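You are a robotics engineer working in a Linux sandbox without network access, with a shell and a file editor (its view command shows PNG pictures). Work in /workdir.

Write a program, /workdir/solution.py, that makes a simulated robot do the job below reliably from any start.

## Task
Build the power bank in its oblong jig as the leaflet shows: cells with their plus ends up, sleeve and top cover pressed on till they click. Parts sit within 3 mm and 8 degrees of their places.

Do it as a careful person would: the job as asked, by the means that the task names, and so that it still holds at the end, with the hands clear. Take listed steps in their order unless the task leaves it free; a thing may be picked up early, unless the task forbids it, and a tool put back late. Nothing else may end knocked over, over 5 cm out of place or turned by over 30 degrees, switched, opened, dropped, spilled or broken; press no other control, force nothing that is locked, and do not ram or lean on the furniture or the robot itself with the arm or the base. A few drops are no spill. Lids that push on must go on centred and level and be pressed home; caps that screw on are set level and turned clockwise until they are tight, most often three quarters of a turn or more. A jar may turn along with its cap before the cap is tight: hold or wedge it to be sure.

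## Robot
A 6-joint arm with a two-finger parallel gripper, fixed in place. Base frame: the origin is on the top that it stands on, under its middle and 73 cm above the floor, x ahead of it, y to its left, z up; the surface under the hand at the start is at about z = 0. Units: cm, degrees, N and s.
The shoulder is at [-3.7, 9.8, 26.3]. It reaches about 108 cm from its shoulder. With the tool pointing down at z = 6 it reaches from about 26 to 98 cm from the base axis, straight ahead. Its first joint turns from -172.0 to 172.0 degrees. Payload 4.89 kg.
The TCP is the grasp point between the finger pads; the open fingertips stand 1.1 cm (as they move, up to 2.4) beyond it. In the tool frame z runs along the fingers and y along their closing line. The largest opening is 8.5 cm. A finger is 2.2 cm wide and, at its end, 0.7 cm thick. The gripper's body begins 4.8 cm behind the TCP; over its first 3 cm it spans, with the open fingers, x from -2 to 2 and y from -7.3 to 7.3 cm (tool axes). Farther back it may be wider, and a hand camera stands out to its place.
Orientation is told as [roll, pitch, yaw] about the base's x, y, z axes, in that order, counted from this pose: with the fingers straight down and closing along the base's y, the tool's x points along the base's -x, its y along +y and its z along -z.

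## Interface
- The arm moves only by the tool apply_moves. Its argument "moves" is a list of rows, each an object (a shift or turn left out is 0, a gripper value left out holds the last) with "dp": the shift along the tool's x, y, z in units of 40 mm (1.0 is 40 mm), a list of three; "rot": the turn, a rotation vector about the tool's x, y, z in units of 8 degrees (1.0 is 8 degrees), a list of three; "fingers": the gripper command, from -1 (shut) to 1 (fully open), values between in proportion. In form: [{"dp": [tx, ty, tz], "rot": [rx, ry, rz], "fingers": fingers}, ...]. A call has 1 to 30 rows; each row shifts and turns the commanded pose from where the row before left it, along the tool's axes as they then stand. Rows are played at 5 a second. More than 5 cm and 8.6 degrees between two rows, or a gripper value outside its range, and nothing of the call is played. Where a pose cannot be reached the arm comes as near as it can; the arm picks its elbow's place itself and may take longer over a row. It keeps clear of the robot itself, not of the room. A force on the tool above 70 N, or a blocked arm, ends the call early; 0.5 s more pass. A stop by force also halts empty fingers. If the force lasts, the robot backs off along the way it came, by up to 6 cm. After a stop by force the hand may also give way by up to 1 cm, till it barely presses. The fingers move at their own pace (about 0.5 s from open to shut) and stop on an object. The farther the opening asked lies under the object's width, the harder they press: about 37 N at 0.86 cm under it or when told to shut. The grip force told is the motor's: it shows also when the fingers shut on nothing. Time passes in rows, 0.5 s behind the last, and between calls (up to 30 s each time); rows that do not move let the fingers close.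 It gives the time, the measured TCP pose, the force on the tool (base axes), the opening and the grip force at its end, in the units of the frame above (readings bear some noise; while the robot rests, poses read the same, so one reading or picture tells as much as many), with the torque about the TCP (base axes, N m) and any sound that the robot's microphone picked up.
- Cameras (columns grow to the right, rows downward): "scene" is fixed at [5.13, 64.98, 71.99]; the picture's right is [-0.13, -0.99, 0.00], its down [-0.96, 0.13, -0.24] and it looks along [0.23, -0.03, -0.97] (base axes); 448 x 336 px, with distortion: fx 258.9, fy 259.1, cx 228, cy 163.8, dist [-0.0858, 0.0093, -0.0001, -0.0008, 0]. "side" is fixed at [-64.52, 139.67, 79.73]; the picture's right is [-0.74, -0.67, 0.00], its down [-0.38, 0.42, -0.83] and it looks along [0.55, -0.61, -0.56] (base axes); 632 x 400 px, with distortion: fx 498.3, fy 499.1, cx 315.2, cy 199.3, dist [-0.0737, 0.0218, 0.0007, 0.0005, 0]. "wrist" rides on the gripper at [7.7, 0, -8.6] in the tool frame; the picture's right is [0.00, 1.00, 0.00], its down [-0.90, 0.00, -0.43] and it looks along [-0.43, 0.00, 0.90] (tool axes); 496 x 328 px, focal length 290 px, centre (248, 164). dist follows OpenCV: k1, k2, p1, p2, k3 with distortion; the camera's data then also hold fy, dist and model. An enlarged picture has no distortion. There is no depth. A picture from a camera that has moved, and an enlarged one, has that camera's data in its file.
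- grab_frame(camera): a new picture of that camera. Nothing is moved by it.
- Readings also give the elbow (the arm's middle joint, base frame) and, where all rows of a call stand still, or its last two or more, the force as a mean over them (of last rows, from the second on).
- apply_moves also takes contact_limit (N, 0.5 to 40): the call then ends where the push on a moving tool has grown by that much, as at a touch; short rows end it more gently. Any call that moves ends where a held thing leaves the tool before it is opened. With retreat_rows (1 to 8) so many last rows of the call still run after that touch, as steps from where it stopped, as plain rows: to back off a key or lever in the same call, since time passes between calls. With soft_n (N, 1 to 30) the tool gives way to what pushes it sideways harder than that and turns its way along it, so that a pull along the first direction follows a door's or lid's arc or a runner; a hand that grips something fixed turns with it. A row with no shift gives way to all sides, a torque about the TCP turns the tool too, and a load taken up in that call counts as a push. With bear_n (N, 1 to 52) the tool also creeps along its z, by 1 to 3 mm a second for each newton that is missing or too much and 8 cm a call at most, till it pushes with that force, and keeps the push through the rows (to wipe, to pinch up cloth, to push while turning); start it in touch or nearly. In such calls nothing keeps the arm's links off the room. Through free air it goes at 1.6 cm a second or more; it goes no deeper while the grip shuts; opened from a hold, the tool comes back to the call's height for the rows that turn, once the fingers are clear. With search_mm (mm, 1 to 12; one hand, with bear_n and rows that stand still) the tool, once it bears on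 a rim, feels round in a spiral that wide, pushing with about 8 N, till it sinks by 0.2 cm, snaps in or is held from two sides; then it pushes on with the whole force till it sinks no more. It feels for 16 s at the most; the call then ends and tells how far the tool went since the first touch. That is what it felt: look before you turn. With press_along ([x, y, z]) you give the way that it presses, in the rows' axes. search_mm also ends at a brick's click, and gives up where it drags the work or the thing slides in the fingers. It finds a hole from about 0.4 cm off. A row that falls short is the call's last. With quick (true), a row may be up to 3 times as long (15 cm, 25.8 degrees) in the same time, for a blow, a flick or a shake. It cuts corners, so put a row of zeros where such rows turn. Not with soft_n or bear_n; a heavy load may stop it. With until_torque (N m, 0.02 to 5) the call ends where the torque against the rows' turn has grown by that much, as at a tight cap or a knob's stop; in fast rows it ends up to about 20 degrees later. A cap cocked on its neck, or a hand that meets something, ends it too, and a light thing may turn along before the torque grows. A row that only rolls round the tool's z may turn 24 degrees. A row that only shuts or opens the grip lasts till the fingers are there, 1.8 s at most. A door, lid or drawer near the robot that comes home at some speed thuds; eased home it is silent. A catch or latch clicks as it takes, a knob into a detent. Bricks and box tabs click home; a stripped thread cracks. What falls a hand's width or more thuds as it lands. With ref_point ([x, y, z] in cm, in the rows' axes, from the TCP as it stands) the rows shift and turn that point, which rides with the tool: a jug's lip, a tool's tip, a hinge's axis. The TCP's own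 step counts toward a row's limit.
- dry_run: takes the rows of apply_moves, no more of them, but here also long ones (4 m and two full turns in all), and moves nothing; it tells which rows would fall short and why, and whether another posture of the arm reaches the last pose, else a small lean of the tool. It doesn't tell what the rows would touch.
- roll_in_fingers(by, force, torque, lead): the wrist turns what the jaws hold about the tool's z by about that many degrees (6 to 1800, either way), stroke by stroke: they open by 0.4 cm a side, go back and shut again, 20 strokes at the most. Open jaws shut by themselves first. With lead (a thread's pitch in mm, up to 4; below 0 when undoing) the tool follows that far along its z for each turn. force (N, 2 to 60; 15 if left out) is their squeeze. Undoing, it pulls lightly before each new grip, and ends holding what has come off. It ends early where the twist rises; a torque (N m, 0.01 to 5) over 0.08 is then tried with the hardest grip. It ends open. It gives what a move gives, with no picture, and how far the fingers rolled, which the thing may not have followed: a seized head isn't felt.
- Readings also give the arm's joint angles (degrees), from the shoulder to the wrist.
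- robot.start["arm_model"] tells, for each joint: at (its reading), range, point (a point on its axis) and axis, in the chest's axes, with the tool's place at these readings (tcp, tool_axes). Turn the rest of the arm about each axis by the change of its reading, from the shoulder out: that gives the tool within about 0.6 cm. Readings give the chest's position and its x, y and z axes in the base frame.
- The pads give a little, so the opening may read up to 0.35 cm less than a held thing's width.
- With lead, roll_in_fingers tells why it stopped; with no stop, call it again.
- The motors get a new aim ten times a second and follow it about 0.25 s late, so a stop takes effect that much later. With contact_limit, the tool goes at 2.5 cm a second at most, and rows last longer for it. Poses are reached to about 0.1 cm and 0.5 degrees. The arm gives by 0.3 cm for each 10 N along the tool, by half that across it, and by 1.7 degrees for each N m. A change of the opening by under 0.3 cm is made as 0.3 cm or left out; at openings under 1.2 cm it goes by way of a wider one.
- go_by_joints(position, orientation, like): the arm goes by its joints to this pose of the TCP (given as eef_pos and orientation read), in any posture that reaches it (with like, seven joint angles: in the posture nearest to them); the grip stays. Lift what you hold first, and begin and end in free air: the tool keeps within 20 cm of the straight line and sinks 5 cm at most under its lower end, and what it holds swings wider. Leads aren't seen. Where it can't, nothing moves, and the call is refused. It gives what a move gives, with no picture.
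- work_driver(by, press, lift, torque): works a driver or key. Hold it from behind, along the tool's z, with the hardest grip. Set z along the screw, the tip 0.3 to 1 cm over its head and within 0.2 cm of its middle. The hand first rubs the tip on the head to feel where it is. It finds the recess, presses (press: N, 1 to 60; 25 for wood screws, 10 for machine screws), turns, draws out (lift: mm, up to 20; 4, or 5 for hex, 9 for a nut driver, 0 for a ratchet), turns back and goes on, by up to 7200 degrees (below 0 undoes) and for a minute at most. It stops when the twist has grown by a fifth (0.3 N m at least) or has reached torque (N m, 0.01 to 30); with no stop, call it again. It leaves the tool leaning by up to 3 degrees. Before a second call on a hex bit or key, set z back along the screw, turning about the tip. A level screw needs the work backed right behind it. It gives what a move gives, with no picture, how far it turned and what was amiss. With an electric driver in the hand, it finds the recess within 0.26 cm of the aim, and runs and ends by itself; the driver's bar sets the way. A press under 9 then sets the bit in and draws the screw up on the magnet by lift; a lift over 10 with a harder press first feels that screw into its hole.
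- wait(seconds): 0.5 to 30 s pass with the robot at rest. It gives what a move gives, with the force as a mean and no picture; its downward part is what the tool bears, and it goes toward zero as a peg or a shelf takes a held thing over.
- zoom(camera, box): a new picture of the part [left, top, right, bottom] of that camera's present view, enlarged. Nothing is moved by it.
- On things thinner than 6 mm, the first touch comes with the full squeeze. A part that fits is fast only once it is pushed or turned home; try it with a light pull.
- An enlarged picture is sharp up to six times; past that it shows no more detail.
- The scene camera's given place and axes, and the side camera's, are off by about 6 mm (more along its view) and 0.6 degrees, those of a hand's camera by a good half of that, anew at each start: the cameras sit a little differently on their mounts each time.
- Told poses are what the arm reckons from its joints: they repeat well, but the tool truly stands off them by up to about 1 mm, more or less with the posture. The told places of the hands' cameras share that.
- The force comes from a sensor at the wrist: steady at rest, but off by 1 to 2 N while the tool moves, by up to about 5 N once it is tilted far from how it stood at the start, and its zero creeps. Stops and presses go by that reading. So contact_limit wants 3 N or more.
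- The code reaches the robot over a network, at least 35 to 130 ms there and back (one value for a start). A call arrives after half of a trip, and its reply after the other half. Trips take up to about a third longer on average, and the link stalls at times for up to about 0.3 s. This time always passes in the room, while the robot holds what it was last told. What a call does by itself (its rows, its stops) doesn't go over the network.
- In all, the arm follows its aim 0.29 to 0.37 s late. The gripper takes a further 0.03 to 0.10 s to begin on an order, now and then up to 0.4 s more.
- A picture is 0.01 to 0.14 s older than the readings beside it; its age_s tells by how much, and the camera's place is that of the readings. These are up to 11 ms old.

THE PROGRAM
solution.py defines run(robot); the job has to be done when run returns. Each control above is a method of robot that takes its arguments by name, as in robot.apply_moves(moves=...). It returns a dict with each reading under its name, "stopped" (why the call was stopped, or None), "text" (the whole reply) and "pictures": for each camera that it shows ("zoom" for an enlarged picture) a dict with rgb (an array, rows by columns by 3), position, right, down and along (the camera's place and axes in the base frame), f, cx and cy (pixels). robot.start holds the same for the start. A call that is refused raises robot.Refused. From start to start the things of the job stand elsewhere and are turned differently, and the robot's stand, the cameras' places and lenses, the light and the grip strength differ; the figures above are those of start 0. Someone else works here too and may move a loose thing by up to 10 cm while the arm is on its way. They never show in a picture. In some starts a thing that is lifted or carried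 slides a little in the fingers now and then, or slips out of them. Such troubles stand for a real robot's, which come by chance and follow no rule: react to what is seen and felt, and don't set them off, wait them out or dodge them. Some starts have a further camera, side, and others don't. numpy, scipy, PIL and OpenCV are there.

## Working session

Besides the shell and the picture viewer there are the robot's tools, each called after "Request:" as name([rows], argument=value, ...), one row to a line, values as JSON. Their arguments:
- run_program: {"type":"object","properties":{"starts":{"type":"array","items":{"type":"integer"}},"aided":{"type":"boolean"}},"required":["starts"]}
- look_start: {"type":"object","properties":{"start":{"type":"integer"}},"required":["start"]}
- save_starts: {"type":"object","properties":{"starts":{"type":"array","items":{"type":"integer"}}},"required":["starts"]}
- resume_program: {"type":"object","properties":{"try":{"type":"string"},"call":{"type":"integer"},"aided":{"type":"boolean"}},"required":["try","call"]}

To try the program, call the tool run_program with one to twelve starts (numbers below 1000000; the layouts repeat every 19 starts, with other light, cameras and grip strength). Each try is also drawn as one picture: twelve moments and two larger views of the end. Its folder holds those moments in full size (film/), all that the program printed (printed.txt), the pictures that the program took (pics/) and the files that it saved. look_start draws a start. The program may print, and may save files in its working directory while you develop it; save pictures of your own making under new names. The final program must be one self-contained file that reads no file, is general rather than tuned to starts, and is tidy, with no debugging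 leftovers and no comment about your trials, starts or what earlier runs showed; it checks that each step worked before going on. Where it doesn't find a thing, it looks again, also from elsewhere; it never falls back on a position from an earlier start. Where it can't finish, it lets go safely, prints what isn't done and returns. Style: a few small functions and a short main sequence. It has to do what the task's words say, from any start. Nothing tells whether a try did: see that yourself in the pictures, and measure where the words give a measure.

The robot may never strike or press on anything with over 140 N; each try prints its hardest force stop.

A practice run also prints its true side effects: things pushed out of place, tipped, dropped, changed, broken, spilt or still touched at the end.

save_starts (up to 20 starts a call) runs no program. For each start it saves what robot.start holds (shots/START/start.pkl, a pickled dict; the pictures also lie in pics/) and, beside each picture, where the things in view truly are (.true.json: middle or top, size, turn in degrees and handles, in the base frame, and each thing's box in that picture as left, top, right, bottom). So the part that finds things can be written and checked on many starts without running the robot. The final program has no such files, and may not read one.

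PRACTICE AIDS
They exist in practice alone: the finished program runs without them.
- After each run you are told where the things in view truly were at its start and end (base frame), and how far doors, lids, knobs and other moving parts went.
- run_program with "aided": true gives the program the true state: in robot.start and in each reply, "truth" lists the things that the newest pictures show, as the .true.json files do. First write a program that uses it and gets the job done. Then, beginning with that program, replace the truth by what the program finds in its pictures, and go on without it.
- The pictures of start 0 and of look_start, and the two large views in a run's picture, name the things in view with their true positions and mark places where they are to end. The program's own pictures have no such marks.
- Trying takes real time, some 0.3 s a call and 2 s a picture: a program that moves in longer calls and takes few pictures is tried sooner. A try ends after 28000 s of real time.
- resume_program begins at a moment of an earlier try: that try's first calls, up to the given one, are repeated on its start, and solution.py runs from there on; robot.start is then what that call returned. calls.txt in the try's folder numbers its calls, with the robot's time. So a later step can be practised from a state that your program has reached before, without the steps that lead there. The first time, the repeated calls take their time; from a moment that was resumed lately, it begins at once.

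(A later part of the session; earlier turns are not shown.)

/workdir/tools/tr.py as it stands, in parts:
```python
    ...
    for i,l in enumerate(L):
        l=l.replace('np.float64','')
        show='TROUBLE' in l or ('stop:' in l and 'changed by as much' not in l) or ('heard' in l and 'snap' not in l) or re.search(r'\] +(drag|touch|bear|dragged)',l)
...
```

```bash
cd /workdir && sed -n '140,305p' runs/020_start9/log.txt | sed 's/np.float64//g' | cut -c1-220
```

```text
[  500] pick orange spacer [0.02, 61.57, 2.49, 121.36, 0.0, -0.0] 4.5
[  502] fit063 pre orange spacer [0.02, 61.57, 0.04, 121.33, 0.0, -0.0] sup 0.98 d [0.0, 0.0, -0.0, 0.0, 0.0, -0.02]
[  503]   grip 4.49 4.5 [-0.3, 0.4, -0.2]
[  507] fit064 hand orange spacer [14.57, 72.23, 10.05, 90.37, -0.3, -0.1] sup 0.96 d [0.04, -0.02, -0.08, -0.1, -0.3, 0.01]
[  507]   in hand [-0.03, -0.01, 0.08, 0.1, -0.3, -0.01] [(0.9560439560439561), (0.9562043795620438), (0.9487179487179487)] 4.49
[  510]    stop: stopped in row 8: the force on the tool changed by as much as was asked ["stopped in row 8: the force on the tool changed by as much as was asked; the commanded pose now lies on the row's line, as far al
[  510]   PUT orange spacer [0.01, 0.01, -0.08, -0.2, -0.29, -0.17] [-0.1, -0.2, 0.2] False
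[  521] fit065 refine orange spacer [14.56, 72.06, 6.97, 89.78, -0.0, -0.0] sup 0.95 d [-0.06, 0.05, -0.01, 0.2, 0.3, -0.19]
[  521] PLACED orange spacer True [-0.06, 0.06, -0.01, -0.0, -0.0, -0.36] [-0.01, 0.0, 6.94, 179.67, -0.0, -0.0]
[  526] fit066 refine contact plate [0.02, 51.4, 1.07, 116.35, 0.0, -0.0] sup 1.0 d [0.03, -0.15, 0.44, 0.08, -3.27, -0.9]
[  526] pick contact plate [0.02, 51.4, 3.13, 116.35, 0.0, -0.0] 4.1
[  528] fit067 pre contact plate [-0.01, 51.38, 1.07, 116.33, 0.0, -0.0] sup 1.0 d [0.0, 0.04, -0.0, 0.0, 0.0, -0.02]
[  529]   grip 4.08 4.1 [-0.4, -0.1, 0.1]
[  531]    heard : thud
stopped in row 11: the held thing
[  531]    slipped [8.53, 65.22, 14.45, 100.2, 0.3, 0.4] 0.0 stopped in row 11: the held thing left the tool; the commanded pose is now the measured one
[  531] TROUBLE a part has slipped out of the fingers
[  579] fit068 refine sleeve [-2.33, 34.43, 2.24, 93.46, -0.0, 90.0] sup 0.96 d [-0.06, -0.07, -0.03, 0.0, 0.03, -0.0]
[  583] fit069 refine lens [4.78, 70.24, -0.26, -60.75, 0.0, 0.0] sup 0.77 d [-0.0, -0.01, -0.03, 0.0, -0.0, -42.33]
[  584] fit070 refine push cap [-6.87, 59.86, -0.37, 33.99, 0.0, 0.0] sup 0.9 d [-0.05, -0.02, -0.1, -0.0, -0.0, 12.88]
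[  586] fit071 refine top cover [18.81, 52.39, -0.34, 74.68, 0.0, 0.0] sup 0.92 d [-0.0, -0.03, -0.03, -1.06, -2.8, 0.36]
[  588] fit072 refine board [16.22, 54.19, 0.69, 108.73, 10.27, -13.26] sup 0.86 d [-0.03, 0.03, -0.11, -1.02, 0.57, 0.2]
[  588] missing ['contact plate']
[  588]   clumps [(44, [1.1, 37.4, 5.5]), (34, [0.2, 50.8, 0.9]), (22, [8.0, 66.2, 1.1]), (16, [13.0, 64.9, 1.1]), (10, [14.9, 55.2, 1.2]), (4, [-0.6, 39.2, 0.8])]
[  600]   search contact plate 31 [(66, (0.9), 130), (64, (0.86), 129), (63, (0.81), 126), (63, (0.91), 130), (63, (0.85), 129), (61, (0.8), 127)]
[  600]   stray contact plate 0.23 [1.03, 37.7, 4.67, 6.02, -2.66, -130.05]
[  679]   search contact plate 229 [(4, (0.51), 111), (3, (0.51), 111), (0, (0.33), 16), (0, (0.35), 19), (0, (0.52), 114), (0, (0.56), 117)]
[  679]   stray contact plate 0.4 [1.27, 49.09, 1.88, -154.32, -1.39, 110.8]
[  756]   search contact plate 229 [(9, (0.53), 147), (9, (0.53), 147), (7, (0.52), 147), (0, (0.2), 104), (0, (0.42), 101), (0, (0.13), 115)]
[  756] fit073 refine contact plate [0.39, 51.07, 2.06, 116.62, 0.9, 146.83] sup 0.53 d [0.0, 0.02, -0.02, -0.07, -0.12, -0.08]
[  947]   search contact plate 133 [(74, (0.99), 167), (65, (0.93), 169), (63, (0.96), 169), (62, (0.95), 168), (57, (0.92), 169), (57, (0.91), 169)]
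[  947]   stray contact plate 0.88 [10.37, 64.48, 0.62, -16.44, 2.69, -167.66]
[  982]   search contact plate 31 [(154, (0.99), 164), (154, (0.99), 164), (154, (0.99), 164), (154, (0.99), 164), (154, (0.99), 164), (154, (0.99), 164)]
[  982] fit074 refine contact plate [10.36, 64.41, 1.02, -16.15, 0.01, -163.77] sup 0.99 d [0.0, 0.0, -0.0, 0.03, 0.0, 0.0]
[  991] fit075 refine contact plate [10.35, 64.4, 1.02, -16.16, 0.1, -163.36] sup 0.99 d [0.0, 0.01, -0.01, 0.41, -0.08, 0.03]
[  994] rearrange contact plate [-1.46, 82.02, 0.4, -76.17, 0.0, -180.0] [-1.46, 82.02, 1.66, 13.83, -0.0, 0.0]
[  994] pick contact plate [10.26, 64.05, 2.23, 73.81, -16.64, 0.1] 6.2
[  996] fit076 pre contact plate [10.36, 64.4, 1.02, -16.1, 0.1, -163.36] sup 1.0 d [-0.0, -0.0, 0.0, -0.0, -0.02, -0.05]
[  997]   grip 6.19 6.2 [-0.7, -1.1, 0.9]
[ 1000] fit077 hand contact plate [-1.51, 81.95, 2.86, -75.66, -0.4, 179.75] sup 0.99 d [0.03, -0.01, 0.02, -0.5, 0.45, -0.11]
[ 1000]   in hand [-0.02, -0.02, 0.02, 0.45, 0.5, -0.12] [(0.9878787878787879), (0.9878787878787879), (0.9878787878787879)] 6.19
[ 1002]    stop: stopped in row 5: the force on the tool changed by as much as was asked ["stopped in row 5: the force on the tool changed by as much as was asked; the commanded pose now lies on the row's line, as far al
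[ 1002]   PUT contact plate [-0.02, -0.12, -0.19, -0.05, -0.1, -0.01] [-0.7, 0.4, 0.4] False
[ 1005] fit078 refine contact plate [-1.43, 82.05, 0.46, -76.12, 0.0, -180.0] sup 1.0 d [0.0, 0.08, 0.13, 0.05, 0.1, -0.04]
[ 1011] rearrange contact plate [-1.46, 82.02, 0.4, -166.12, 0.0, -180.0] [-1.46, 82.02, 2.25, 13.88, -0.0, -0.0]
[ 1011] pick contact plate [-1.43, 82.05, 2.31, 103.88, -0.0, -0.0] 4.1
[ 1014] fit079 pre contact plate [-1.46, 82.07, 0.46, -76.09, 0.0, -180.0] sup 1.0 d [-0.02, 0.03, 0.0, -0.0, -0.0, -0.02]
[ 1015]   grip 4.11 4.1 [-0.6, 0.4, 0.1]
[ 1016]    slipped [-1.38, 82.02, 4.64, 22.5, 0.2, 0.4] 0.0 stopped in row 13: the held thing left the tool; the commanded pose is now the measured one
[ 1016] TROUBLE a part has slipped out of the fingers
[ 1054] fit080 refine sleeve [-2.3, 34.5, 2.35, 93.53, -0.0, 90.0] sup 0.96 d [0.08, 0.11, 0.04, 0.0, 0.07, -0.0]
[ 1055] fit081 refine lens [4.79, 70.21, -0.25, -37.27, 0.0, 0.0] sup 0.76 d [0.03, -0.01, 0.01, -0.0, -0.0, 23.48]
[ 1056] fit082 refine push cap [-6.89, 59.84, -0.4, 26.68, 0.0, 0.0] sup 0.84 d [-0.03, -0.01, -0.03, 0.0, 0.0, -7.31]
[ 1056] fit083 refine top cover [18.8, 52.43, -0.25, 74.83, 0.0, 0.0] sup 0.89 d [0.04, 0.03, 0.09, -0.0, 0.0, 0.15]
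[ 1057] fit084 refine board [16.22, 54.23, 0.8, 108.64, 10.25, -13.81] sup 0.88 d [0.02, -0.05, 0.1, -0.54, 0.01, -0.1]
[ 1057] missing ['contact plate']
[ 1057]   clumps [(56, [0.1, 51.2, 1.0]), (30, [15.9, 55.0, 1.4]), (23, [2.3, 38.8, 5.5]), (13, [0.6, 39.4, 1.0]), (5, [28.2, 31.0, 0.8]), (5, [11.6, 65.4, 0.8])]
[ 1117]   search contact plate 229 [(32, (0.65), 154), (29, (0.64), 154), (27, (0.63), 154), (25, (0.62), 164), (20, (0.6), 154), (20, (0.59), 154)]
[ 1117]   stray contact plate 0.4 [0.3, 50.97, 1.13, -59.79, -6.54, -155.07]
[ 1167]   search contact plate 229 [(16, (0.55), 147), (10, (0.53), 153), (10, (0.52), 71), (9, (0.53), 153), (9, (0.53), 147), (8, (0.52), 117)]
[ 1167] fit085 refine contact plate [0.41, 51.13, 2.1, 117.7, 4.38, 147.04] sup 0.54 d [0.0, 0.02, -0.02, -0.07, -0.07, -0.05]
[ 1178]   search contact plate 31 [(167, (0.87), 18), (167, (0.88), 18), (161, (0.86), 18), (160, (0.86), 18), (157, (0.86), 18), (157, (0.85), 18)]
[ 1178]   stray contact plate 0.4 [16.29, 54.21, 0.57, 108.97, 10.47, -15.13]
[ 1205]   search contact plate 85 [(157, (0.83), 22), (157, (0.8), 18), (138, (0.78), 18), (133, (0.77), 18), (131, (0.76), 18), (129, (0.76), 18)]
[ 1206] fit086 refine contact plate [16.28, 54.24, 0.88, -71.25, -9.88, 16.02] sup 0.76 d [-0.01, -0.03, 0.06, -3.26, 0.68, -0.0]
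[ 1212] fit087 refine contact plate [16.28, 54.23, 0.91, -71.21, -9.86, 15.15] sup 0.7 d [0.01, 0.0, 0.03, -0.86, 0.03, 0.03]
[ 1213] pick contact plate [15.66, 54.38, 2.86, 108.79, 9.86, -15.15] 4.1
[ 1215] fit088 pre contact plate [16.25, 54.26, 0.91, -71.42, -9.86, 15.15] sup 0.6 d [-0.03, -0.02, 0.01, -0.04, -0.06, -0.2]
[ 1215] TROUBLE the contact plate is no longer where it was
[ 1251] fit089 refine sleeve [-2.29, 34.62, 2.49, 93.47, -0.0, 90.0] sup 0.96 d [0.11, 0.14, 0.01, -0.0, -0.06, 0.0]
[ 1253] fit090 refine lens [4.78, 70.29, -0.13, -168.75, 0.0, -0.0] sup 0.82 d [-0.06, 0.06, 0.12, 0.0, 0.0, -131.48]
[ 1253] fit091 refine push cap [-6.88, 59.93, -0.33, 20.14, 0.0, -0.0] sup 0.91 d [0.05, 0.08, 0.07, 0.0, -0.0, -6.54]
[ 1253] fit092 refine top cover [18.77, 52.44, -0.25, 74.0, 2.55, 0.85] sup 0.92 d [-0.0, 0.03, -0.0, 0.87, 2.54, -0.85]
[ 1254] fit093 refine board [16.2, 54.31, 0.94, 108.63, 9.91, -13.23] sup 0.82 d [0.05, -0.03, 0.15, 0.58, -0.33, -0.08]
[ 1254] fit094 refine contact plate [16.27, 54.3, 0.75, -71.14, -10.09, 15.1] sup 0.87 d [-0.09, -0.03, -0.14, -0.03, -0.21, 0.12]
[ 1254] missing []
[ 1254]   clumps [(79, [0.4, 51.2, 1.2]), (61, [40.4, 45.5, 2.4]), (35, [22.3, 105.0, 0.8]), (25, [14.5, 65.4, 1.0]), (25, [12.8, 35.2, 0.8]), (9, [28.7, 30.9, 0.8])]
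[ 1260] fit095 refine contact plate [16.28, 54.24, 0.9, -71.23, -9.78, 14.54] sup 0.66 d [0.09, 0.03, 0.14, -0.58, 0.28, -0.16]
[ 1260] pick contact plate [15.68, 54.39, 2.87, 108.77, 9.78, -14.54] 4.1
[ 1262] fit096 pre contact plate [16.24, 54.27, 0.9, -71.28, -9.78, 14.54] sup 0.62 d [-0.04, -0.02, 0.01, -0.01, -0.01, -0.05]
[ 1263]   grip 4.11 4.1 [-0.4, -0.1, 1.6]
[ 1264]    slipped [15.64, 54.45, 4.86, 108.8, 9.8, -14.5] 0.71 stopped in row 1: the held thing left the tool; the commanded pose is now the measured one
[ 1264] TROUBLE a part has slipped out of the fingers
[ 1302] fit097 refine sleeve [-2.3, 34.45, 2.31, 93.54, -0.0, 90.0] sup 0.99 d [-0.17, -0.18, -0.02, 0.0, 0.06, -0.0]
[ 1303] fit098 refine lens [4.69, 70.13, -0.52, 7.86, 0.0, 0.0] sup 0.79 d [0.12, 0.14, -0.38, -0.0, 0.0, 176.61]
[ 1304] fit099 refine push cap [-7.0, 59.73, -0.51, 52.77, 0.0, -0.0] sup 0.87 d [-0.18, -0.15, -0.18, -0.0, 0.0, 32.63]
[ 1304] fit100 refine top cover [19.26, 52.5, -0.37, 74.71, 0.0, 0.0] sup 0.92 d [0.2, -0.46, -0.11, -0.87, -2.54, 0.73]
[ 1305] fit101 refine board [16.71, 54.33, 0.69, 109.33, 11.15, -14.17] sup 0.88 d [-0.1, -0.42, -0.37, -1.06, 1.05, 0.96]
[ 1305] missing ['contact plate']
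[ 1305]   clumps [(89, [18.1, 54.0, 1.8]), (49, [-0.0, 51.6, 0.9]), (9, [5.9, 39.5, 2.4]), (7, [11.9, 69.4, 4.5]), (6, [5.4, 70.4, 1.6]), (4, [-5.7, 59.8, 1.3])]
[ 1370]   search contact plate 229 [(83, (0.69), 30), (82, (0.73), 119), (81, (0.74), 60), (78, (0.73), 60), (78, (0.72), 23), (75, (0.72), 61)]
[ 1370]   stray contact plate 0.33 [17.54, 55.21, 1.45, -172.26, 30.0, 3.34]
[ 1421]   search contact plate 229 [(148, (0.79), 17), (140, (0.77), 17), (140, (0.77), 17), (139, (0.77), 17), (138, (0.77), 17), (137, (0.77), 17)]
[ 1421] fit102 refine contact plate [16.75, 54.4, 0.85, -70.63, -9.93, 14.44] sup 0.76 d [0.0, -0.0, 0.0, -0.02, -0.01, -0.01]
[ 1431] fit103 refine contact plate [16.76, 54.41, 0.92, -70.72, -10.07, 14.92] sup 0.7 d [0.01, 0.03, 0.06, 0.46, -0.16, -0.04]
[ 1432] pick contact plate [16.15, 54.56, 2.87, 109.28, 10.07, -14.92] 4.1
[ 1434] fit104 pre contact plate [16.74, 54.43, 0.92, -70.81, -10.07, 14.92] sup 0.61 d [-0.02, -0.01, 0.01, -0.02, -0.02, -0.09]
[ 1434]    stop: stopped in row 2: the force on the tool changed by as much as was asked ["stopped in row 2: the force on the tool changed by as much as was asked; the commanded pose now lies on the row's line, as far al
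[ 1434] TROUBLE the fingers met something on their way to the contact plate
[ 1478] fit105 refine sleeve [-2.3, 34.51, 2.36, 93.5, -0.0, 90.0] sup 0.98 d [0.06, 0.06, 0.01, -0.0, -0.04, 0.0]
[ 1479] fit106 refine lens [4.76, 70.23, -0.33, -74.47, 0.0, 0.0] sup 0.77 d [0.09, 0.09, 0.19, 0.0, 0.0, -82.34]
[ 1479] fit107 refine push cap [-6.93, 59.84, -0.46, 29.44, 0.0, 0.0] sup 0.88 d [0.13, 0.01, 0.06, 0.0, -0.0, -23.33]
[ 1480] fit108 refine top cover [19.23, 52.58, -0.21, 74.78, 0.0, 0.0] sup 0.93 d [0.07, 0.05, 0.17, -0.0, 0.0, 0.07]
[ 1481] fit109 refine board [16.69, 54.42, 0.84, 109.28, 10.56, -13.03] sup 0.9 d [0.06, -0.05, 0.16, 1.14, -0.56, -0.18]
[ 1481] fit110 refine contact plate [16.79, 54.44, 0.69, -70.16, -10.21, 14.97] sup 0.85 d [-0.06, -0.02, -0.22, 0.15, 0.0, 0.56]
[ 1481] missing []
[ 1481]   clumps [(58, [22.3, 105.3, 1.1]), (51, [0.1, 51.3, 0.9]), (25, [1.4, 39.0, 5.5]), (7, [12.3, 65.5, 1.1]), (7, [1.3, 28.3, 1.9]), (4, [27.9, 31.0, 0.9])]
[ 1487] fit111 refine contact plate [16.75, 54.41, 0.94, -70.62, -10.02, 14.49] sup 0.7 d [0.06, 0.02, 0.24, -0.57, 0.07, -0.48]
[ 1487] pick contact plate [16.15, 54.57, 2.9, -70.62, -10.02, 14.49] 4.1
[ 1490] fit112 pre contact plate [16.76, 54.4, 0.94, -70.72, -10.02, 14.49] sup 0.66 d [0.02, 0.0, -0.0, -0.02, -0.02, -0.09]
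[ 1490]    stop: stopped in row 2: the force on the tool changed by as much as was asked ["stopped in row 2: the force on the tool changed by as much as was asked; the commanded pose now lies on the row's line, as far al
[ 1490] TROUBLE the fingers met something on their way to the contact plate
[ 1527] fit113 refine sleeve [-2.29, 34.64, 2.51, 93.51, -0.0, 90.0] sup 0.98 d [0.13, 0.15, 0.02, -0.0, 0.01, 0.0]
[ 1528] fit114 refine lens [4.7, 70.35, -0.4, 6.16, 0.0, 0.0] sup 0.82 d [-0.14, -0.03, -0.08, -0.0, -0.0, 80.64]
[ 1528] fit115 refine push cap [-6.94, 59.98, -0.37, -2.62, 0.0, -0.0] sup 0.89 d [0.06, 0.12, 0.09, 0.0, -0.0, -32.06]
[ 1529] fit116 refine top cover [19.2, 52.62, -0.19, 74.76, 0.0, -0.0] sup 0.94 d [0.03, 0.04, 0.02, -0.0, 0.0, -0.01]
[ 1529] fit117 refine board [16.67, 54.48, 0.84, 109.62, 10.6, -13.25] sup 0.78 d [0.06, -0.0, 0.01, -0.28, -0.04, 0.33]
[ 1529] fit118 refine contact plate [16.76, 54.45, 0.63, -70.8, -9.93, 14.99] sup 0.91 d [-0.09, -0.06, -0.29, 0.47, 0.05, -0.19]
[ 1529] missing []
[ 1529]   clumps [(77, [0.2, 51.3, 1.0]), (45, [40.4, 45.6, 2.1]), (25, [40.1, 22.6, 14.9]), (13, [35.8, 33.5, 3.6]), (13, [14.1, 65.4, 0.9]), (6, [17.3, 55.4, 2.8])]
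[ 1534] fit119 refine contact plate [16.78, 54.4, 0.93, -70.59, -10.13, 14.47] sup 0.69 d [0.11, 0.08, 0.27, -0.48, -0.14, 0.25]
[ 1535] pick contact plate [16.3, 54.53, 2.51, 22.01, -14.24, -10.46] 6.2
[ 1537] fit120 pre contact plate [16.76, 54.41, 0.93, -70.62, -10.13, 14.47] sup 0.74 d [-0.02, -0.01, 0.01, -0.01, -0.01, -0.03]
[ 1538]   grip 6.19 6.2 [-2.7, 1.4, 3.7]
[ 1541] fit121 hand contact plate [14.52, 72.12, 11.31, -90.05, 0.4, 1.02] sup 0.65 d [-0.07, 0.04, -0.13, 1.14, 0.63, 0.07]
[ 1541]   in hand [-0.01, 0.05, 0.13, -0.62, -1.14, -0.07] [(0.6533742331288344), (0.656441717791411), (0.6411042944785276)] 6.19
[ 1543]    stop: stopped in row 8: the force on the tool changed by as much as was asked ["stopped in row 8: the force on the tool changed by as much as was asked; the commanded pose now lies on the row's line, as far al
[ 1543]   PUT contact plate [-0.05, 0.01, -0.13, 0.32, 0.19, -0.03] [-0.8, 0.2, -0.6] False
[ 1549] fit122 refine contact plate [14.54, 72.07, 8.06, -90.28, -0.0, 0.0] sup 0.72 d [-0.04, -0.03, -0.26, -0.32, -0.19, -0.03]
[ 1549] PLACED contact plate True [-0.01, -0.01, -0.26, 0.0, -0.0, -0.06] [-0.02, -0.01, 8.02, -0.38, -0.0, 0.0]
[ 1549] TROUBLE the contact plate does not sit in its place
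[ 1584] fit123 refine sleeve [-2.27, 34.48, 2.36, 93.53, -0.0, 90.0] sup 0.98 d [-0.17, -0.16, 0.0, 0.0, 0.02, -0.0]
[ 1585] fit124 refine lens [4.71, 70.14, -0.4, 133.2, 0.0, 0.0] sup 0.75 d [-0.01, -0.21, -0.0, -0.0, 0.0, 127.03]
[ 1585] fit125 refine push cap [-6.95, 59.77, -0.4, 17.14, 0.0, 0.0] sup 0.88 d [0.0, -0.21, -0.03, -0.0, 0.0, 19.76]
[ 1586] fit126 refine top cover [19.31, 52.57, -0.25, 74.98, 0.0, 0.0] sup 0.96 d [-0.03, -0.12, -0.06, 0.0, -0.0, 0.21]
[ 1586] fit127 refine board [17.34, 54.63, 0.81, 106.06, 10.54, -13.88] sup 0.28 d [-0.07, -0.65, -0.2, 0.02, 0.76, -3.41]
[ 1587] fit128 refine contact plate [14.53, 72.1, 8.18, -89.85, -0.0, 0.0] sup 0.83 d [-0.03, -0.01, 0.12, -0.0, -0.0, 0.43]
[ 1587] missing ['board']
[ 1587]   clumps [(50, [-0.1, 51.6, 0.9]), (25, [14.5, 72.1, 9.8]), (9, [5.5, 69.7, 1.4]), (7, [41.0, 83.7, 17.1]), (6, [5.8, 39.3, 5.2]), (5, [15.8, 26.8, 1.0])]
[ 1637]   search board 229 [(0, (0.31), 6), (0, (0.38), 33), (0, (0.34), 19), (0, (0.29), 5), (0, (0.27), 16), (0, (0.36), 21)]
[ 1637]   stray board 0.2 [-0.61, 51.68, -0.38, -1.22, 1.85, 5.96]
[ 1660]   search board 31 [(261, (0.87), 2), (211, (0.89), 2), (208, (0.86), 2), (101, (0.65), 91), (100, (0.66), 107), (97, (0.65), 107)]
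[ 1661]   stray board 0.86 [14.53, 72.09, 8.32, 89.96, 1.53, -0.11]
[ 1684]   search board 31 [(277, (0.97), 0), (272, (0.97), 0), (225, (0.91), 0), (207, (0.92), 0), (199, (0.92), 0), (194, (0.92), 0)]
[ 1685] fit129 refine board [14.54, 72.07, 8.34, -90.09, -0.0, 0.0] sup 0.97 d [0.0, 0.0, -0.01, 0.27, -0.06, -0.0]
[ 1692] fit130 refine contact plate [14.52, 72.07, 8.11, -90.06, -0.0, 0.0] sup 0.78 d [0.03, -0.01, -0.07, 0.0, 0.0, -0.21]
[ 1692] pick contact plate [14.52, 72.07, 10.17, 89.94, 0.0, -0.0] 4.1
[ 1694] fit131 pre contact plate [14.52, 72.1, 8.11, -90.05, -0.0, 0.0] sup 0.69 d [-0.02, -0.0, 0.0, 0.0, 0.0, 0.01]
[ 1696]   grip 4.49 4.1 [-1.3, 0.5, -0.8]
[ 1696] TROUBLE the contact plate is not between the fingers
[ 1731] fit132 refine sleeve [-2.31, 34.49, 2.32, 93.45, -0.0, 90.0] sup 0.98 d [0.02, -0.03, -0.03, -0.0, -0.08, 0.0]
[ 1733] fit133 refine lens [4.76, 70.24, -0.34, -45.54, 0.0, 0.0] sup 0.76 d [0.03, -0.1, 0.07, 0.0, -0.0, -178.74]
[ 1733] fit134 refine push cap [-6.92, 59.84, -0.47, 41.89, 0.0, -0.0] sup 0.89 d [0.04, 0.06, -0.07, -0.0, -0.0, 24.74]
[ 1734] fit135 refine top cover [19.27, 52.59, -0.26, 75.21, 0.0, -0.0] sup 0.93 d [0.01, 0.05, -0.0, -0.0, 0.0, 0.23]
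[ 1736] fit136 refine contact plate [14.54, 72.1, 8.36, -90.25, 0.0, 0.0] sup 0.81 d [-0.02, 0.02, 0.25, -0.0, 0.0, -0.19]
[ 1738] fit137 refine board [14.54, 72.12, 8.22, -90.64, -0.0, 0.0] sup 0.85 d [-0.05, -0.0, -0.12, 0.0, 0.0, -0.54]
[ 1738] missing []
[ 1738]   clumps [(116, [30.6, 86.2, 0.8]), (44, [0.3, 51.4, 1.0]), (30, [-3.6, 98.5, 0.8]), (8, [12.0, 73.0, 5.1]), (7, [15.2, 75.6, 6.1]), (5, [11.6, 65.4, 0.9])]
[ 1746] fit138 refine contact plate [14.56, 72.07, 8.12, -89.97, -0.0, 0.0] sup 0.71 d [0.03, 0.02, -0.24, 0.0, -0.0, 0.28]
[ 1747] pick contact plate [14.56, 72.07, 10.17, -89.97, -0.0, 0.0] 4.1
[ 1750] fit139 pre contact plate [14.55, 72.05, 8.12, -90.0, -0.0, 0.0] sup 0.72 d [0.02, -0.01, -0.0, -0.0, -0.0, -0.03]
[ 1752]   grip 4.49 4.1 [-1.1, 0.8, -0.7]
[ 1752] TROUBLE the contact plate is not between the fingers
```

```bash
cd /workdir && sed -n '60,156p' runs/020_start6/log.txt | sed 's/np.float64//g' | cut -c1-220; grep -n "70 N\|stop:" runs/020_start10/log.txt | cut -c1-250 | tail -30
```

```text
[  238]   PUT yellow spacer [0.06, -0.05, -0.05, -0.02, 0.04, -0.07] [0.7, 0.8, 2.1] False
[  243] fit032 refine yellow spacer [4.45, 80.95, 0.01, 179.97, -0.0, -0.0] sup 0.91 d [-0.03, 0.06, 0.06, 0.02, -0.04, 0.04]
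[  243] pick yellow spacer [4.45, 80.95, 3.81, -0.03, 0.0, 0.0] 4.5
[  245] fit033 pre yellow spacer [4.44, 80.95, 0.01, 179.97, -0.0, -0.0] sup 0.9 d [0.01, 0.01, -0.0, -0.0, -0.0, 0.0]
[  246]   grip 4.49 4.5 [-0.3, 0.0, 1.4]
[  251] fit034 hand yellow spacer [14.61, 66.93, 4.84, -90.07, -0.04, 0.25] sup 0.91 d [-0.01, 0.03, -0.03, -0.05, 0.06, 0.07]
[  251]   in hand [-0.01, -0.03, 0.03, -0.05, -0.06, -0.07] [(0.9078212290502793), (0.9189944134078212), (0.9162011173184358)] 4.49
[  254]    stop: stopped in row 8: the force on the tool changed by as much as was asked ["stopped in row 8: the force on the tool changed by as much as was asked; the commanded pose now lies on the row's line, as far al
[  254]   PUT yellow spacer [-0.07, -0.09, 0.48, 0.05, 0.06, -0.18] [-0.4, 0.3, 0.6] False
[  256]    stop: stopped in row 4: the force on the tool changed by as much as was asked ["stopped in row 4: the force on the tool changed by as much as was asked; the commanded pose now lies on the row's line, as far al
[  256]   PUT yellow spacer [-0.03, 0.03, 0.55, 0.44, -0.44, 0.02] [-0.1, -0.2, 1.5] False
[  258] fit035 hand yellow spacer [14.52, 67.02, 4.79, -89.98, 0.77, -0.18] sup 0.91 d [-0.01, 0.0, 0.01, -0.03, 0.31, -0.01]
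[  258]   in hand [0.01, -0.0, -0.01, -0.03, -0.31, 0.01] [(0.9106145251396648), (0.9106145251396648), (0.9050279329608939)] 4.49
[  261]    stop: stopped in row 8: the force on the tool changed by as much as was asked ["stopped in row 8: the force on the tool changed by as much as was asked; the commanded pose now lies on the row's line, as far al
[  261]   PUT yellow spacer [-0.02, -0.0, 0.48, 0.11, 0.07, 0.11] [0.0, 1.1, 1.1] False
[  263]    stop: stopped in row 5: the force on the tool changed by as much as was asked ["stopped in row 5: the force on the tool changed by as much as was asked; the commanded pose now lies on the row's line, as far al
[  263]   PUT yellow spacer [-0.07, -0.02, 0.01, -0.09, -0.03, 0.11] [0.5, 0.3, 0.9] False
[  271] fit036 refine yellow spacer [14.5, 66.93, 1.41, -89.89, -0.0, 0.0] sup 0.91 d [0.1, -0.0, 0.01, 0.09, 0.13, -0.01]
[  271] PLACED yellow spacer True [0.05, -0.03, 0.01, 0.0, -0.0, 0.1] [0.04, 0.01, 1.41, 0.07, -0.0, 0.0]
[  275] fit037 refine cell [27.69, 72.08, 0.05, 35.54, 0.0, 0.0] sup 0.99 d [0.05, -0.05, 0.1, 0.0, -0.0, -150.94]
[  276] pick cell [27.69, 72.08, 7.89, 65.54, 0.0, 0.0] 1.82
[  278] fit038 pre cell [27.7, 72.1, 0.05, 35.78, 0.0, 0.0] sup 0.8 d [0.02, 0.02, -0.0, -0.0, -0.0, 0.24]
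[  279]   grip 1.8 1.82 [-0.2, 0.3, 0.4]
[  280]    slipped [26.69, 71.8, 16.98, 61.1, 0.1, 0.4] 0.0 stopped in row 4: the held thing left the tool; the commanded pose is now the measured one
[  280] TROUBLE a part has slipped out of the fingers
[  322] fit039 refine sleeve [23.18, 47.02, 2.73, 101.62, -0.0, 90.0] sup 0.95 d [-0.02, -0.03, 0.0, -0.0, 0.13, 0.0]
[  322] fit040 refine cell [26.77, 55.05, 0.05, 127.36, 0.0, 0.0] sup 0.84 d [0.02, 0.02, 0.08, 0.0, -0.0, -2.4]
[  324] fit041 refine lens [22.09, 72.96, 0.08, -174.59, 0.0, -0.0] sup 0.74 d [0.01, -0.0, -0.01, 0.0, 0.0, -22.77]
[  328] fit042 refine contact plate [13.74, 55.04, 1.13, 89.77, 0.0, -0.0] sup 0.9 d [-0.0, 0.0, -0.05, 0.0, 0.0, -0.01]
[  330] fit043 refine cell [30.18, 87.26, -0.08, -144.06, 0.0, -0.0] sup 0.86 d [0.01, -0.0, 0.0, 0.0, -0.0, -9.93]
[  332] fit044 refine cell [-3.88, 84.84, -0.08, -29.91, 0.0, 0.0] sup 0.88 d [-0.01, 0.01, -0.0, -0.0, 0.0, 2.24]
[  333] fit045 refine cell [25.81, 93.86, -0.11, -116.91, 0.0, 0.0] sup 0.88 d [0.01, -0.01, 0.0, 0.0, -0.0, -1.76]
[  336] fit046 refine push cap [1.28, 68.66, 0.17, 3.43, 0.0, 0.0] sup 0.88 d [0.0, 0.0, 0.01, -0.0, -0.0, 0.98]
[  338] fit047 refine cell [-5.36, 92.26, -0.17, -49.47, 0.0, 0.0] sup 0.82 d [-0.02, -0.0, -0.04, 0.0, 0.0, -1.6]
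[  341] fit048 refine top cover [2.33, 62.45, 0.1, 169.36, -0.13, 3.69] sup 0.95 d [0.01, -0.01, 0.02, -0.07, 1.11, -0.02]
[  345] fit049 refine orange spacer [-6.88, 66.18, 0.03, 92.63, 0.0, -0.0] sup 0.98 d [0.01, 0.01, 0.0, -0.0, -0.0, -0.04]
[  348] fit050 refine board [14.87, 45.54, 0.17, 111.52, 0.0, 0.0] sup 0.92 d [-0.02, 0.01, -0.06, 0.0, 0.0, -0.03]
[  348] missing ['cell']
[  348]   clumps [(90, [30.9, 69.4, 1.0]), (5, [6.4, 59.9, 0.9]), (4, [31.2, 52.2, 1.4]), (2, [-9.3, 63.9, 1.4]), (1, [35.4, 61.2, 0.8]), (1, [13.2, 60.6, 1.6])]
[  361]   search cell 25 [(108, (0.91), 93), (91, (0.93), 88), (91, (0.93), 88), (2, (0.51), 91), (0, (0.5), 17), (0, (0.57), 26)]
[  361]   stray cell 0.67 [32.99, 67.64, 0.82, -117.54, 76.32, 103.55]
[  380]   search cell 25 [(113, (0.92), 89), (112, (0.97), 91), (108, (0.9), 89), (104, (0.94), 91), (103, (0.88), 89), (103, (0.88), 89)]
[  381] fit051 refine cell [28.05, 71.82, 0.88, 0.0, 90.0, 40.26] sup 0.88 d [-0.04, -0.03, 0.0, -0.22, 0.56, 17.78]
[  389] fit052 refine cell [26.76, 55.14, 0.05, 137.73, 0.0, -0.0] sup 0.97 d [0.08, -0.05, 0.0, -0.0, 0.0, 10.38]
[  391] pick cell [26.76, 55.14, 7.89, 77.73, 0.0, -0.0] 1.82
[  393] fit053 pre cell [26.73, 55.16, 0.05, 138.05, 0.0, -0.0] sup 0.98 d [0.04, 0.01, -0.0, -0.0, 0.0, 0.31]
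[  394]   grip 1.85 1.82 [0.8, 0.4, 1.2]
[  397] fit054 hand cell [13.46, 66.88, 5.49, 60.15, -0.46, 0.22] sup 0.9 d [-0.0, -0.02, -0.05, 0.39, -0.36, 0.02]
[  397]   in hand [-0.04, -0.08, 0.05, -0.51, 0.16, -0.02] [(0.9006622516556292), (0.9006622516556292), (0.9072847682119205)] 1.85
[  399]    stop: stopped in row 11: the force on the tool changed by as much as was asked ["stopped in row 11: the force on the tool changed by as much as was asked; the commanded pose now lies on the row's line, as far 
[  399]   PUT cell [-0.01, -0.02, 0.01, 0.09, 0.16, 0.04] [-0.3, 0.3, 0.8] False
[  407] fit055 refine cell [13.41, 66.91, 1.66, 76.25, 0.0, 0.0] sup 0.97 d [-0.02, 0.03, 0.09, -0.21, -0.18, 16.1]
[  407] PLACED cell True [-0.03, 0.03, 0.09, -0.0, 0.0, 1.14] [0.06, -1.08, 1.66, 166.21, 0.0, -0.0]
[  417] fit056 refine cell [-3.87, 84.86, 0.02, 127.43, 0.0, -0.0] sup 0.87 d [-0.0, 0.02, 0.1, -0.0, -0.0, 157.34]
[  429] pick cell [-3.87, 84.86, 7.86, 82.43, 0.0, -0.0] 1.82
[  431] fit057 pre cell [-3.88, 84.9, 0.02, 127.89, 0.0, -0.0] sup 0.96 d [0.03, -0.01, -0.0, -0.0, -0.0, 0.46]
[  432]   grip 1.8 1.82 [0.2, 0.4, 1.2]
[  436] fit058 hand cell [15.55, 66.83, 10.14, 45.08, 0.14, -0.38] sup 0.93 d [0.08, -0.05, -0.12, 0.12, -0.22, 0.04]
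[  436]   in hand [-0.08, -0.01, 0.12, -0.24, -0.07, -0.04] [(0.9261744966442953), (0.9395973154362416), (0.9328859060402684)] 1.8
[  439]    stop: stopped in row 26: the force on the tool changed by as much as was asked ["stopped in row 26: the force on the tool changed by as much as was asked; the commanded pose now lies on the row's line, as far 
[  439]   PUT cell [0.02, 0.01, -0.07, 0.05, 0.14, 0.06] [0.3, -0.6, 1.1] False
[  448] fit059 refine cell [15.47, 66.96, 1.64, 146.83, 0.0, -0.0] sup 0.95 d [-0.06, 0.07, 0.07, -0.14, 0.06, 101.65]
[  448] PLACED cell True [0.1, 0.01, 0.07, 0.0, 0.0, -3.29] [0.0, 0.98, 1.64, -123.21, 0.0, -0.0]
[  455] fit060 refine cell [30.13, 87.27, -0.01, 157.99, 0.0, -0.0] sup 0.91 d [0.04, -0.04, 0.08, 0.0, 0.0, -57.95]
[  461] pick cell [30.13, 87.27, 7.83, 67.99, -0.0, -0.0] 1.82
[  463] fit061 pre cell [30.11, 87.27, -0.01, 158.11, 0.0, -0.0] sup 0.97 d [0.02, 0.0, -0.0, -0.0, 0.0, 0.12]
[  464]   grip 1.8 1.82 [0.2, 0.3, 1.2]
[  467] fit062 hand cell [13.42, 69.12, 10.22, -165.09, -0.14, 0.24] sup 0.96 d [0.01, -0.1, -0.04, -0.16, -0.24, 0.02]
[  467]   in hand [-0.08, -0.02, 0.04, -0.24, -0.16, -0.02] [(0.9594594594594594), (0.9194630872483222), (0.9261744966442953)] 1.8
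[  469]    stop: stopped in row 26: the force on the tool changed by as much as was asked ["stopped in row 26: the force on the tool changed by as much as was asked; the commanded pose now lies on the row's line, as far 
[  469]   PUT cell [-0.05, -0.14, -0.07, -0.36, -0.04, -0.1] [-0.5, 0.3, 0.6] False
[  477] fit063 refine cell [13.48, 69.08, 1.62, -163.15, 0.0, 0.0] sup 0.97 d [0.0, 0.1, 0.05, 0.36, 0.03, 1.84]
[  478] PLACED cell True [-0.05, -0.03, 0.05, -0.0, 0.0, 1.73] [-2.12, -1.01, 1.62, -73.2, 0.0, -0.0]
[  481] fit064 refine cell [28.07, 71.82, 0.9, 0.0, 90.0, 40.23] sup 0.77 d [-0.02, 0.01, 0.02, -0.03, 0.0, 0.0]
[  487] rearrange cell [2.48, 78.96, 0.0, 0.0, 0.0, 0.0] [0.87, 78.03, 6.62, 30.0, -60.0, 0.0]
[  487] pick cell [32.53, 66.84, 2.51, -24.13, 25.66, 33.69] 1.82
[  490] fit065 pre cell [28.05, 71.77, 0.9, 0.0, 90.0, 40.23] sup 0.72 d [0.0, -0.05, 0.02, 0.01, -0.0, -0.0]
[  490]    stop: stopped in row 2: the force on the tool changed by as much as was asked ["stopped in row 2: the force on the tool changed by as much as was asked; the commanded pose now lies on the row's line, as far al
[  490] TROUBLE the fingers met something on their way to the cell
[  536] fit066 refine sleeve [23.19, 47.0, 2.72, 101.66, 0.0, 90.0] sup 0.96 d [-0.02, -0.01, 0.01, -0.0, 0.04, -0.0]
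[  538] fit067 refine lens [22.1, 72.96, 0.07, -143.35, 0.0, -0.0] sup 0.76 d [-0.02, 0.0, -0.01, -0.0, 0.0, 31.24]
[  542] fit068 refine contact plate [13.76, 55.02, 1.08, 89.72, 0.0, -0.0] sup 0.92 d [-0.02, -0.01, -0.05, 0.0, 0.0, -0.05]
[  542] fit069 refine cell [25.83, 93.86, -0.11, -117.47, 0.0, 0.0] sup 0.9 d [-0.01, 0.02, -0.0, 0.0, -0.0, -0.56]
[  544] fit070 refine push cap [1.31, 68.65, 0.18, 10.36, 0.0, 0.0] sup 0.93 d [0.02, -0.01, 0.01, -0.0, 0.0, 6.93]
[  546] fit071 refine cell [-5.36, 92.28, -0.19, -50.02, 0.0, 0.0] sup 0.87 d [-0.01, 0.02, -0.02, 0.0, 0.0, -0.55]
[  548] fit072 refine top cover [2.36, 62.45, 0.12, 169.34, -0.5, 3.78] sup 0.95 d [-0.03, 0.0, 0.02, 0.09, -0.37, 0.01]
[  549] fit073 refine orange spacer [-6.85, 66.18, 0.04, 92.66, 0.0, -0.0] sup 0.97 d [-0.01, -0.03, 0.0, 0.0, 0.0, 0.03]
[  552] fit074 refine board [14.89, 45.51, 0.12, 111.58, 0.0, 0.0] sup 0.92 d [-0.03, -0.0, -0.04, -0.0, 0.0, 0.06]
[  552] fit075 refine cell [28.14, 71.76, 0.76, 0.0, 90.0, 40.24] sup 0.97 d [0.14, -0.0, 0.09, 0.02, -0.0, -0.0]
[  552] missing []
[  552]   clumps [(7, [10.4, 30.1, 0.8]), (4, [22.2, 29.0, 0.8]), (2, [29.1, 25.8, 0.8]), (2, [26.1, 30.0, 0.8]), (2, [27.9, 69.9, 0.8]), (2, [4.8, 58.8, 1.0])]
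[  559] fit076 refine cell [28.04, 71.83, 0.89, 0.0, 90.0, 40.26] sup 0.82 d [-0.14, -0.01, -0.12, 0.02, -0.0, -0.0]
[  566] rearrange cell [2.48, 78.96, 0.0, 0.0, 0.0, 0.0] [0.87, 78.02, 6.62, 30.0, -60.0, 0.0]
[  566] pick cell [32.49, 66.84, 2.51, -24.16, 25.66, 33.69] 1.82
[  570] fit077 pre cell [28.09, 71.76, 0.89, 0.0, 90.0, 40.27] sup 0.77 d [0.0, -0.02, 0.09, 0.01, -0.0, -0.0]
[  570]    stop: stopped in row 2: the force on the tool changed by as much as was asked ["stopped in row 2: the force on the tool changed by as much as was asked; the commanded pose now lies on the row's line, as far al
[  570] TROUBLE the fingers met something on their way to the cell
47:[  234]    stop: stopped in row 5: the force on the tool changed by as much as was asked ["stopped in row 5: the force on the tool changed by as much as was asked; the commanded pose now lies on the row's line, as far along as the tool got"] [77.9
57:[  252]    stop: stopped in row 8: the force on the tool changed by as much as was asked ["stopped in row 8: the force on the tool changed by as much as was asked; the commanded pose now lies on the row's line, as far along as the tool got"] [77.9
67:[  272]    stop: stopped in row 11: the force on the tool changed by as much as was asked ["stopped in row 11: the force on the tool changed by as much as was asked; the commanded pose now lies on the row's line, as far along as the tool got"] [77
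100:[  443]    stop: stopped in row 26: the force on the tool changed by as much as was asked ["stopped in row 26: the force on the tool changed by as much as was asked; the commanded pose now lies on the row's line, as far along as the tool got"] [7
110:[  470]    stop: stopped in row 26: the force on the tool changed by as much as was asked ["stopped in row 26: the force on the tool changed by as much as was asked; the commanded pose now lies on the row's line, as far along as the tool got"] [7
129:[  525]    stop: stopped in row 26: the force on the tool changed by as much as was asked ["stopped in row 26: the force on the tool changed by as much as was asked; the commanded pose now lies on the row's line, as far along as the tool got"] [8
148:[  600]    stop: stopped in row 8: the force on the tool changed by as much as was asked ["stopped in row 8: the force on the tool changed by as much as was asked; the commanded pose now lies on the row's line, as far along as the tool got"] [77.
159:[  624]    stop: stopped in row 5: the force on the tool changed by as much as was asked ["stopped in row 5: the force on the tool changed by as much as was asked; the commanded pose now lies on the row's line, as far along as the tool got"] [62.
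184:[  734]    stop: stopped in row 8: the force on the tool changed by as much as was asked ['stops so far: 1, the hardest at 70 N', "stopped in row 8: the force on the tool changed by as much as was asked; the commanded pose now lies on the row's l
191:[  755]    stop: stopped in row 5: the force on the tool changed by as much as was asked ['stops so far: 1, the hardest at 70 N', "stopped in row 5: the force on the tool changed by as much as was asked; the commanded pose now lies on the row's l
210:[  884]    stop: stopped in row 6: the force on the tool changed by as much as was asked ['stops so far: 1, the hardest at 70 N', "stopped in row 6: the force on the tool changed by as much as was asked; the commanded pose now lies on the row's l
222:[  901]    stop: stopped in row 6: the force on the tool changed by as much as was asked ['stops so far: 1, the hardest at 70 N', "stopped in row 6: the force on the tool changed by as much as was asked; the commanded pose now lies on the row's l
231:[  916]    stop: stopped in row 6: the force on the tool changed by as much as was asked ['stops so far: 1, the hardest at 70 N', "stopped in row 6: the force on the tool changed by as much as was asked; the commanded pose now lies on the row's l
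242:[  954]    stop: stopped in row 9: the force on the tool changed by as much as was asked ['stops so far: 1, the hardest at 70 N', "stopped in row 9: the force on the tool changed by as much as was asked; the commanded pose now lies on the row's l
252:[  983]    stop: stopped in row 10: the force on the tool changed by as much as was asked ['stops so far: 1, the hardest at 70 N', "stopped in row 10: the force on the tool changed by as much as was asked; the commanded pose now lies on the row's
264:[ 1006]    stop: stopped in row 6: the force on the tool changed by as much as was asked ['stops so far: 1, the hardest at 70 N', "stopped in row 6: the force on the tool changed by as much as was asked; the commanded pose now lies on the row's l
273:[ 1021]    stop: stopped in row 4: the force on the tool changed by as much as was asked ['stops so far: 1, the hardest at 70 N', "stopped in row 4: the force on the tool changed by as much as was asked; the commanded pose now lies on the row's l
296:[ 1054]    stop: stopped in row 8: the force on the tool changed by as much as was asked ['stops so far: 1, the hardest at 70 N', "stopped in row 8: the force on the tool changed by as much as was asked; the commanded pose now lies on the row's l
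```

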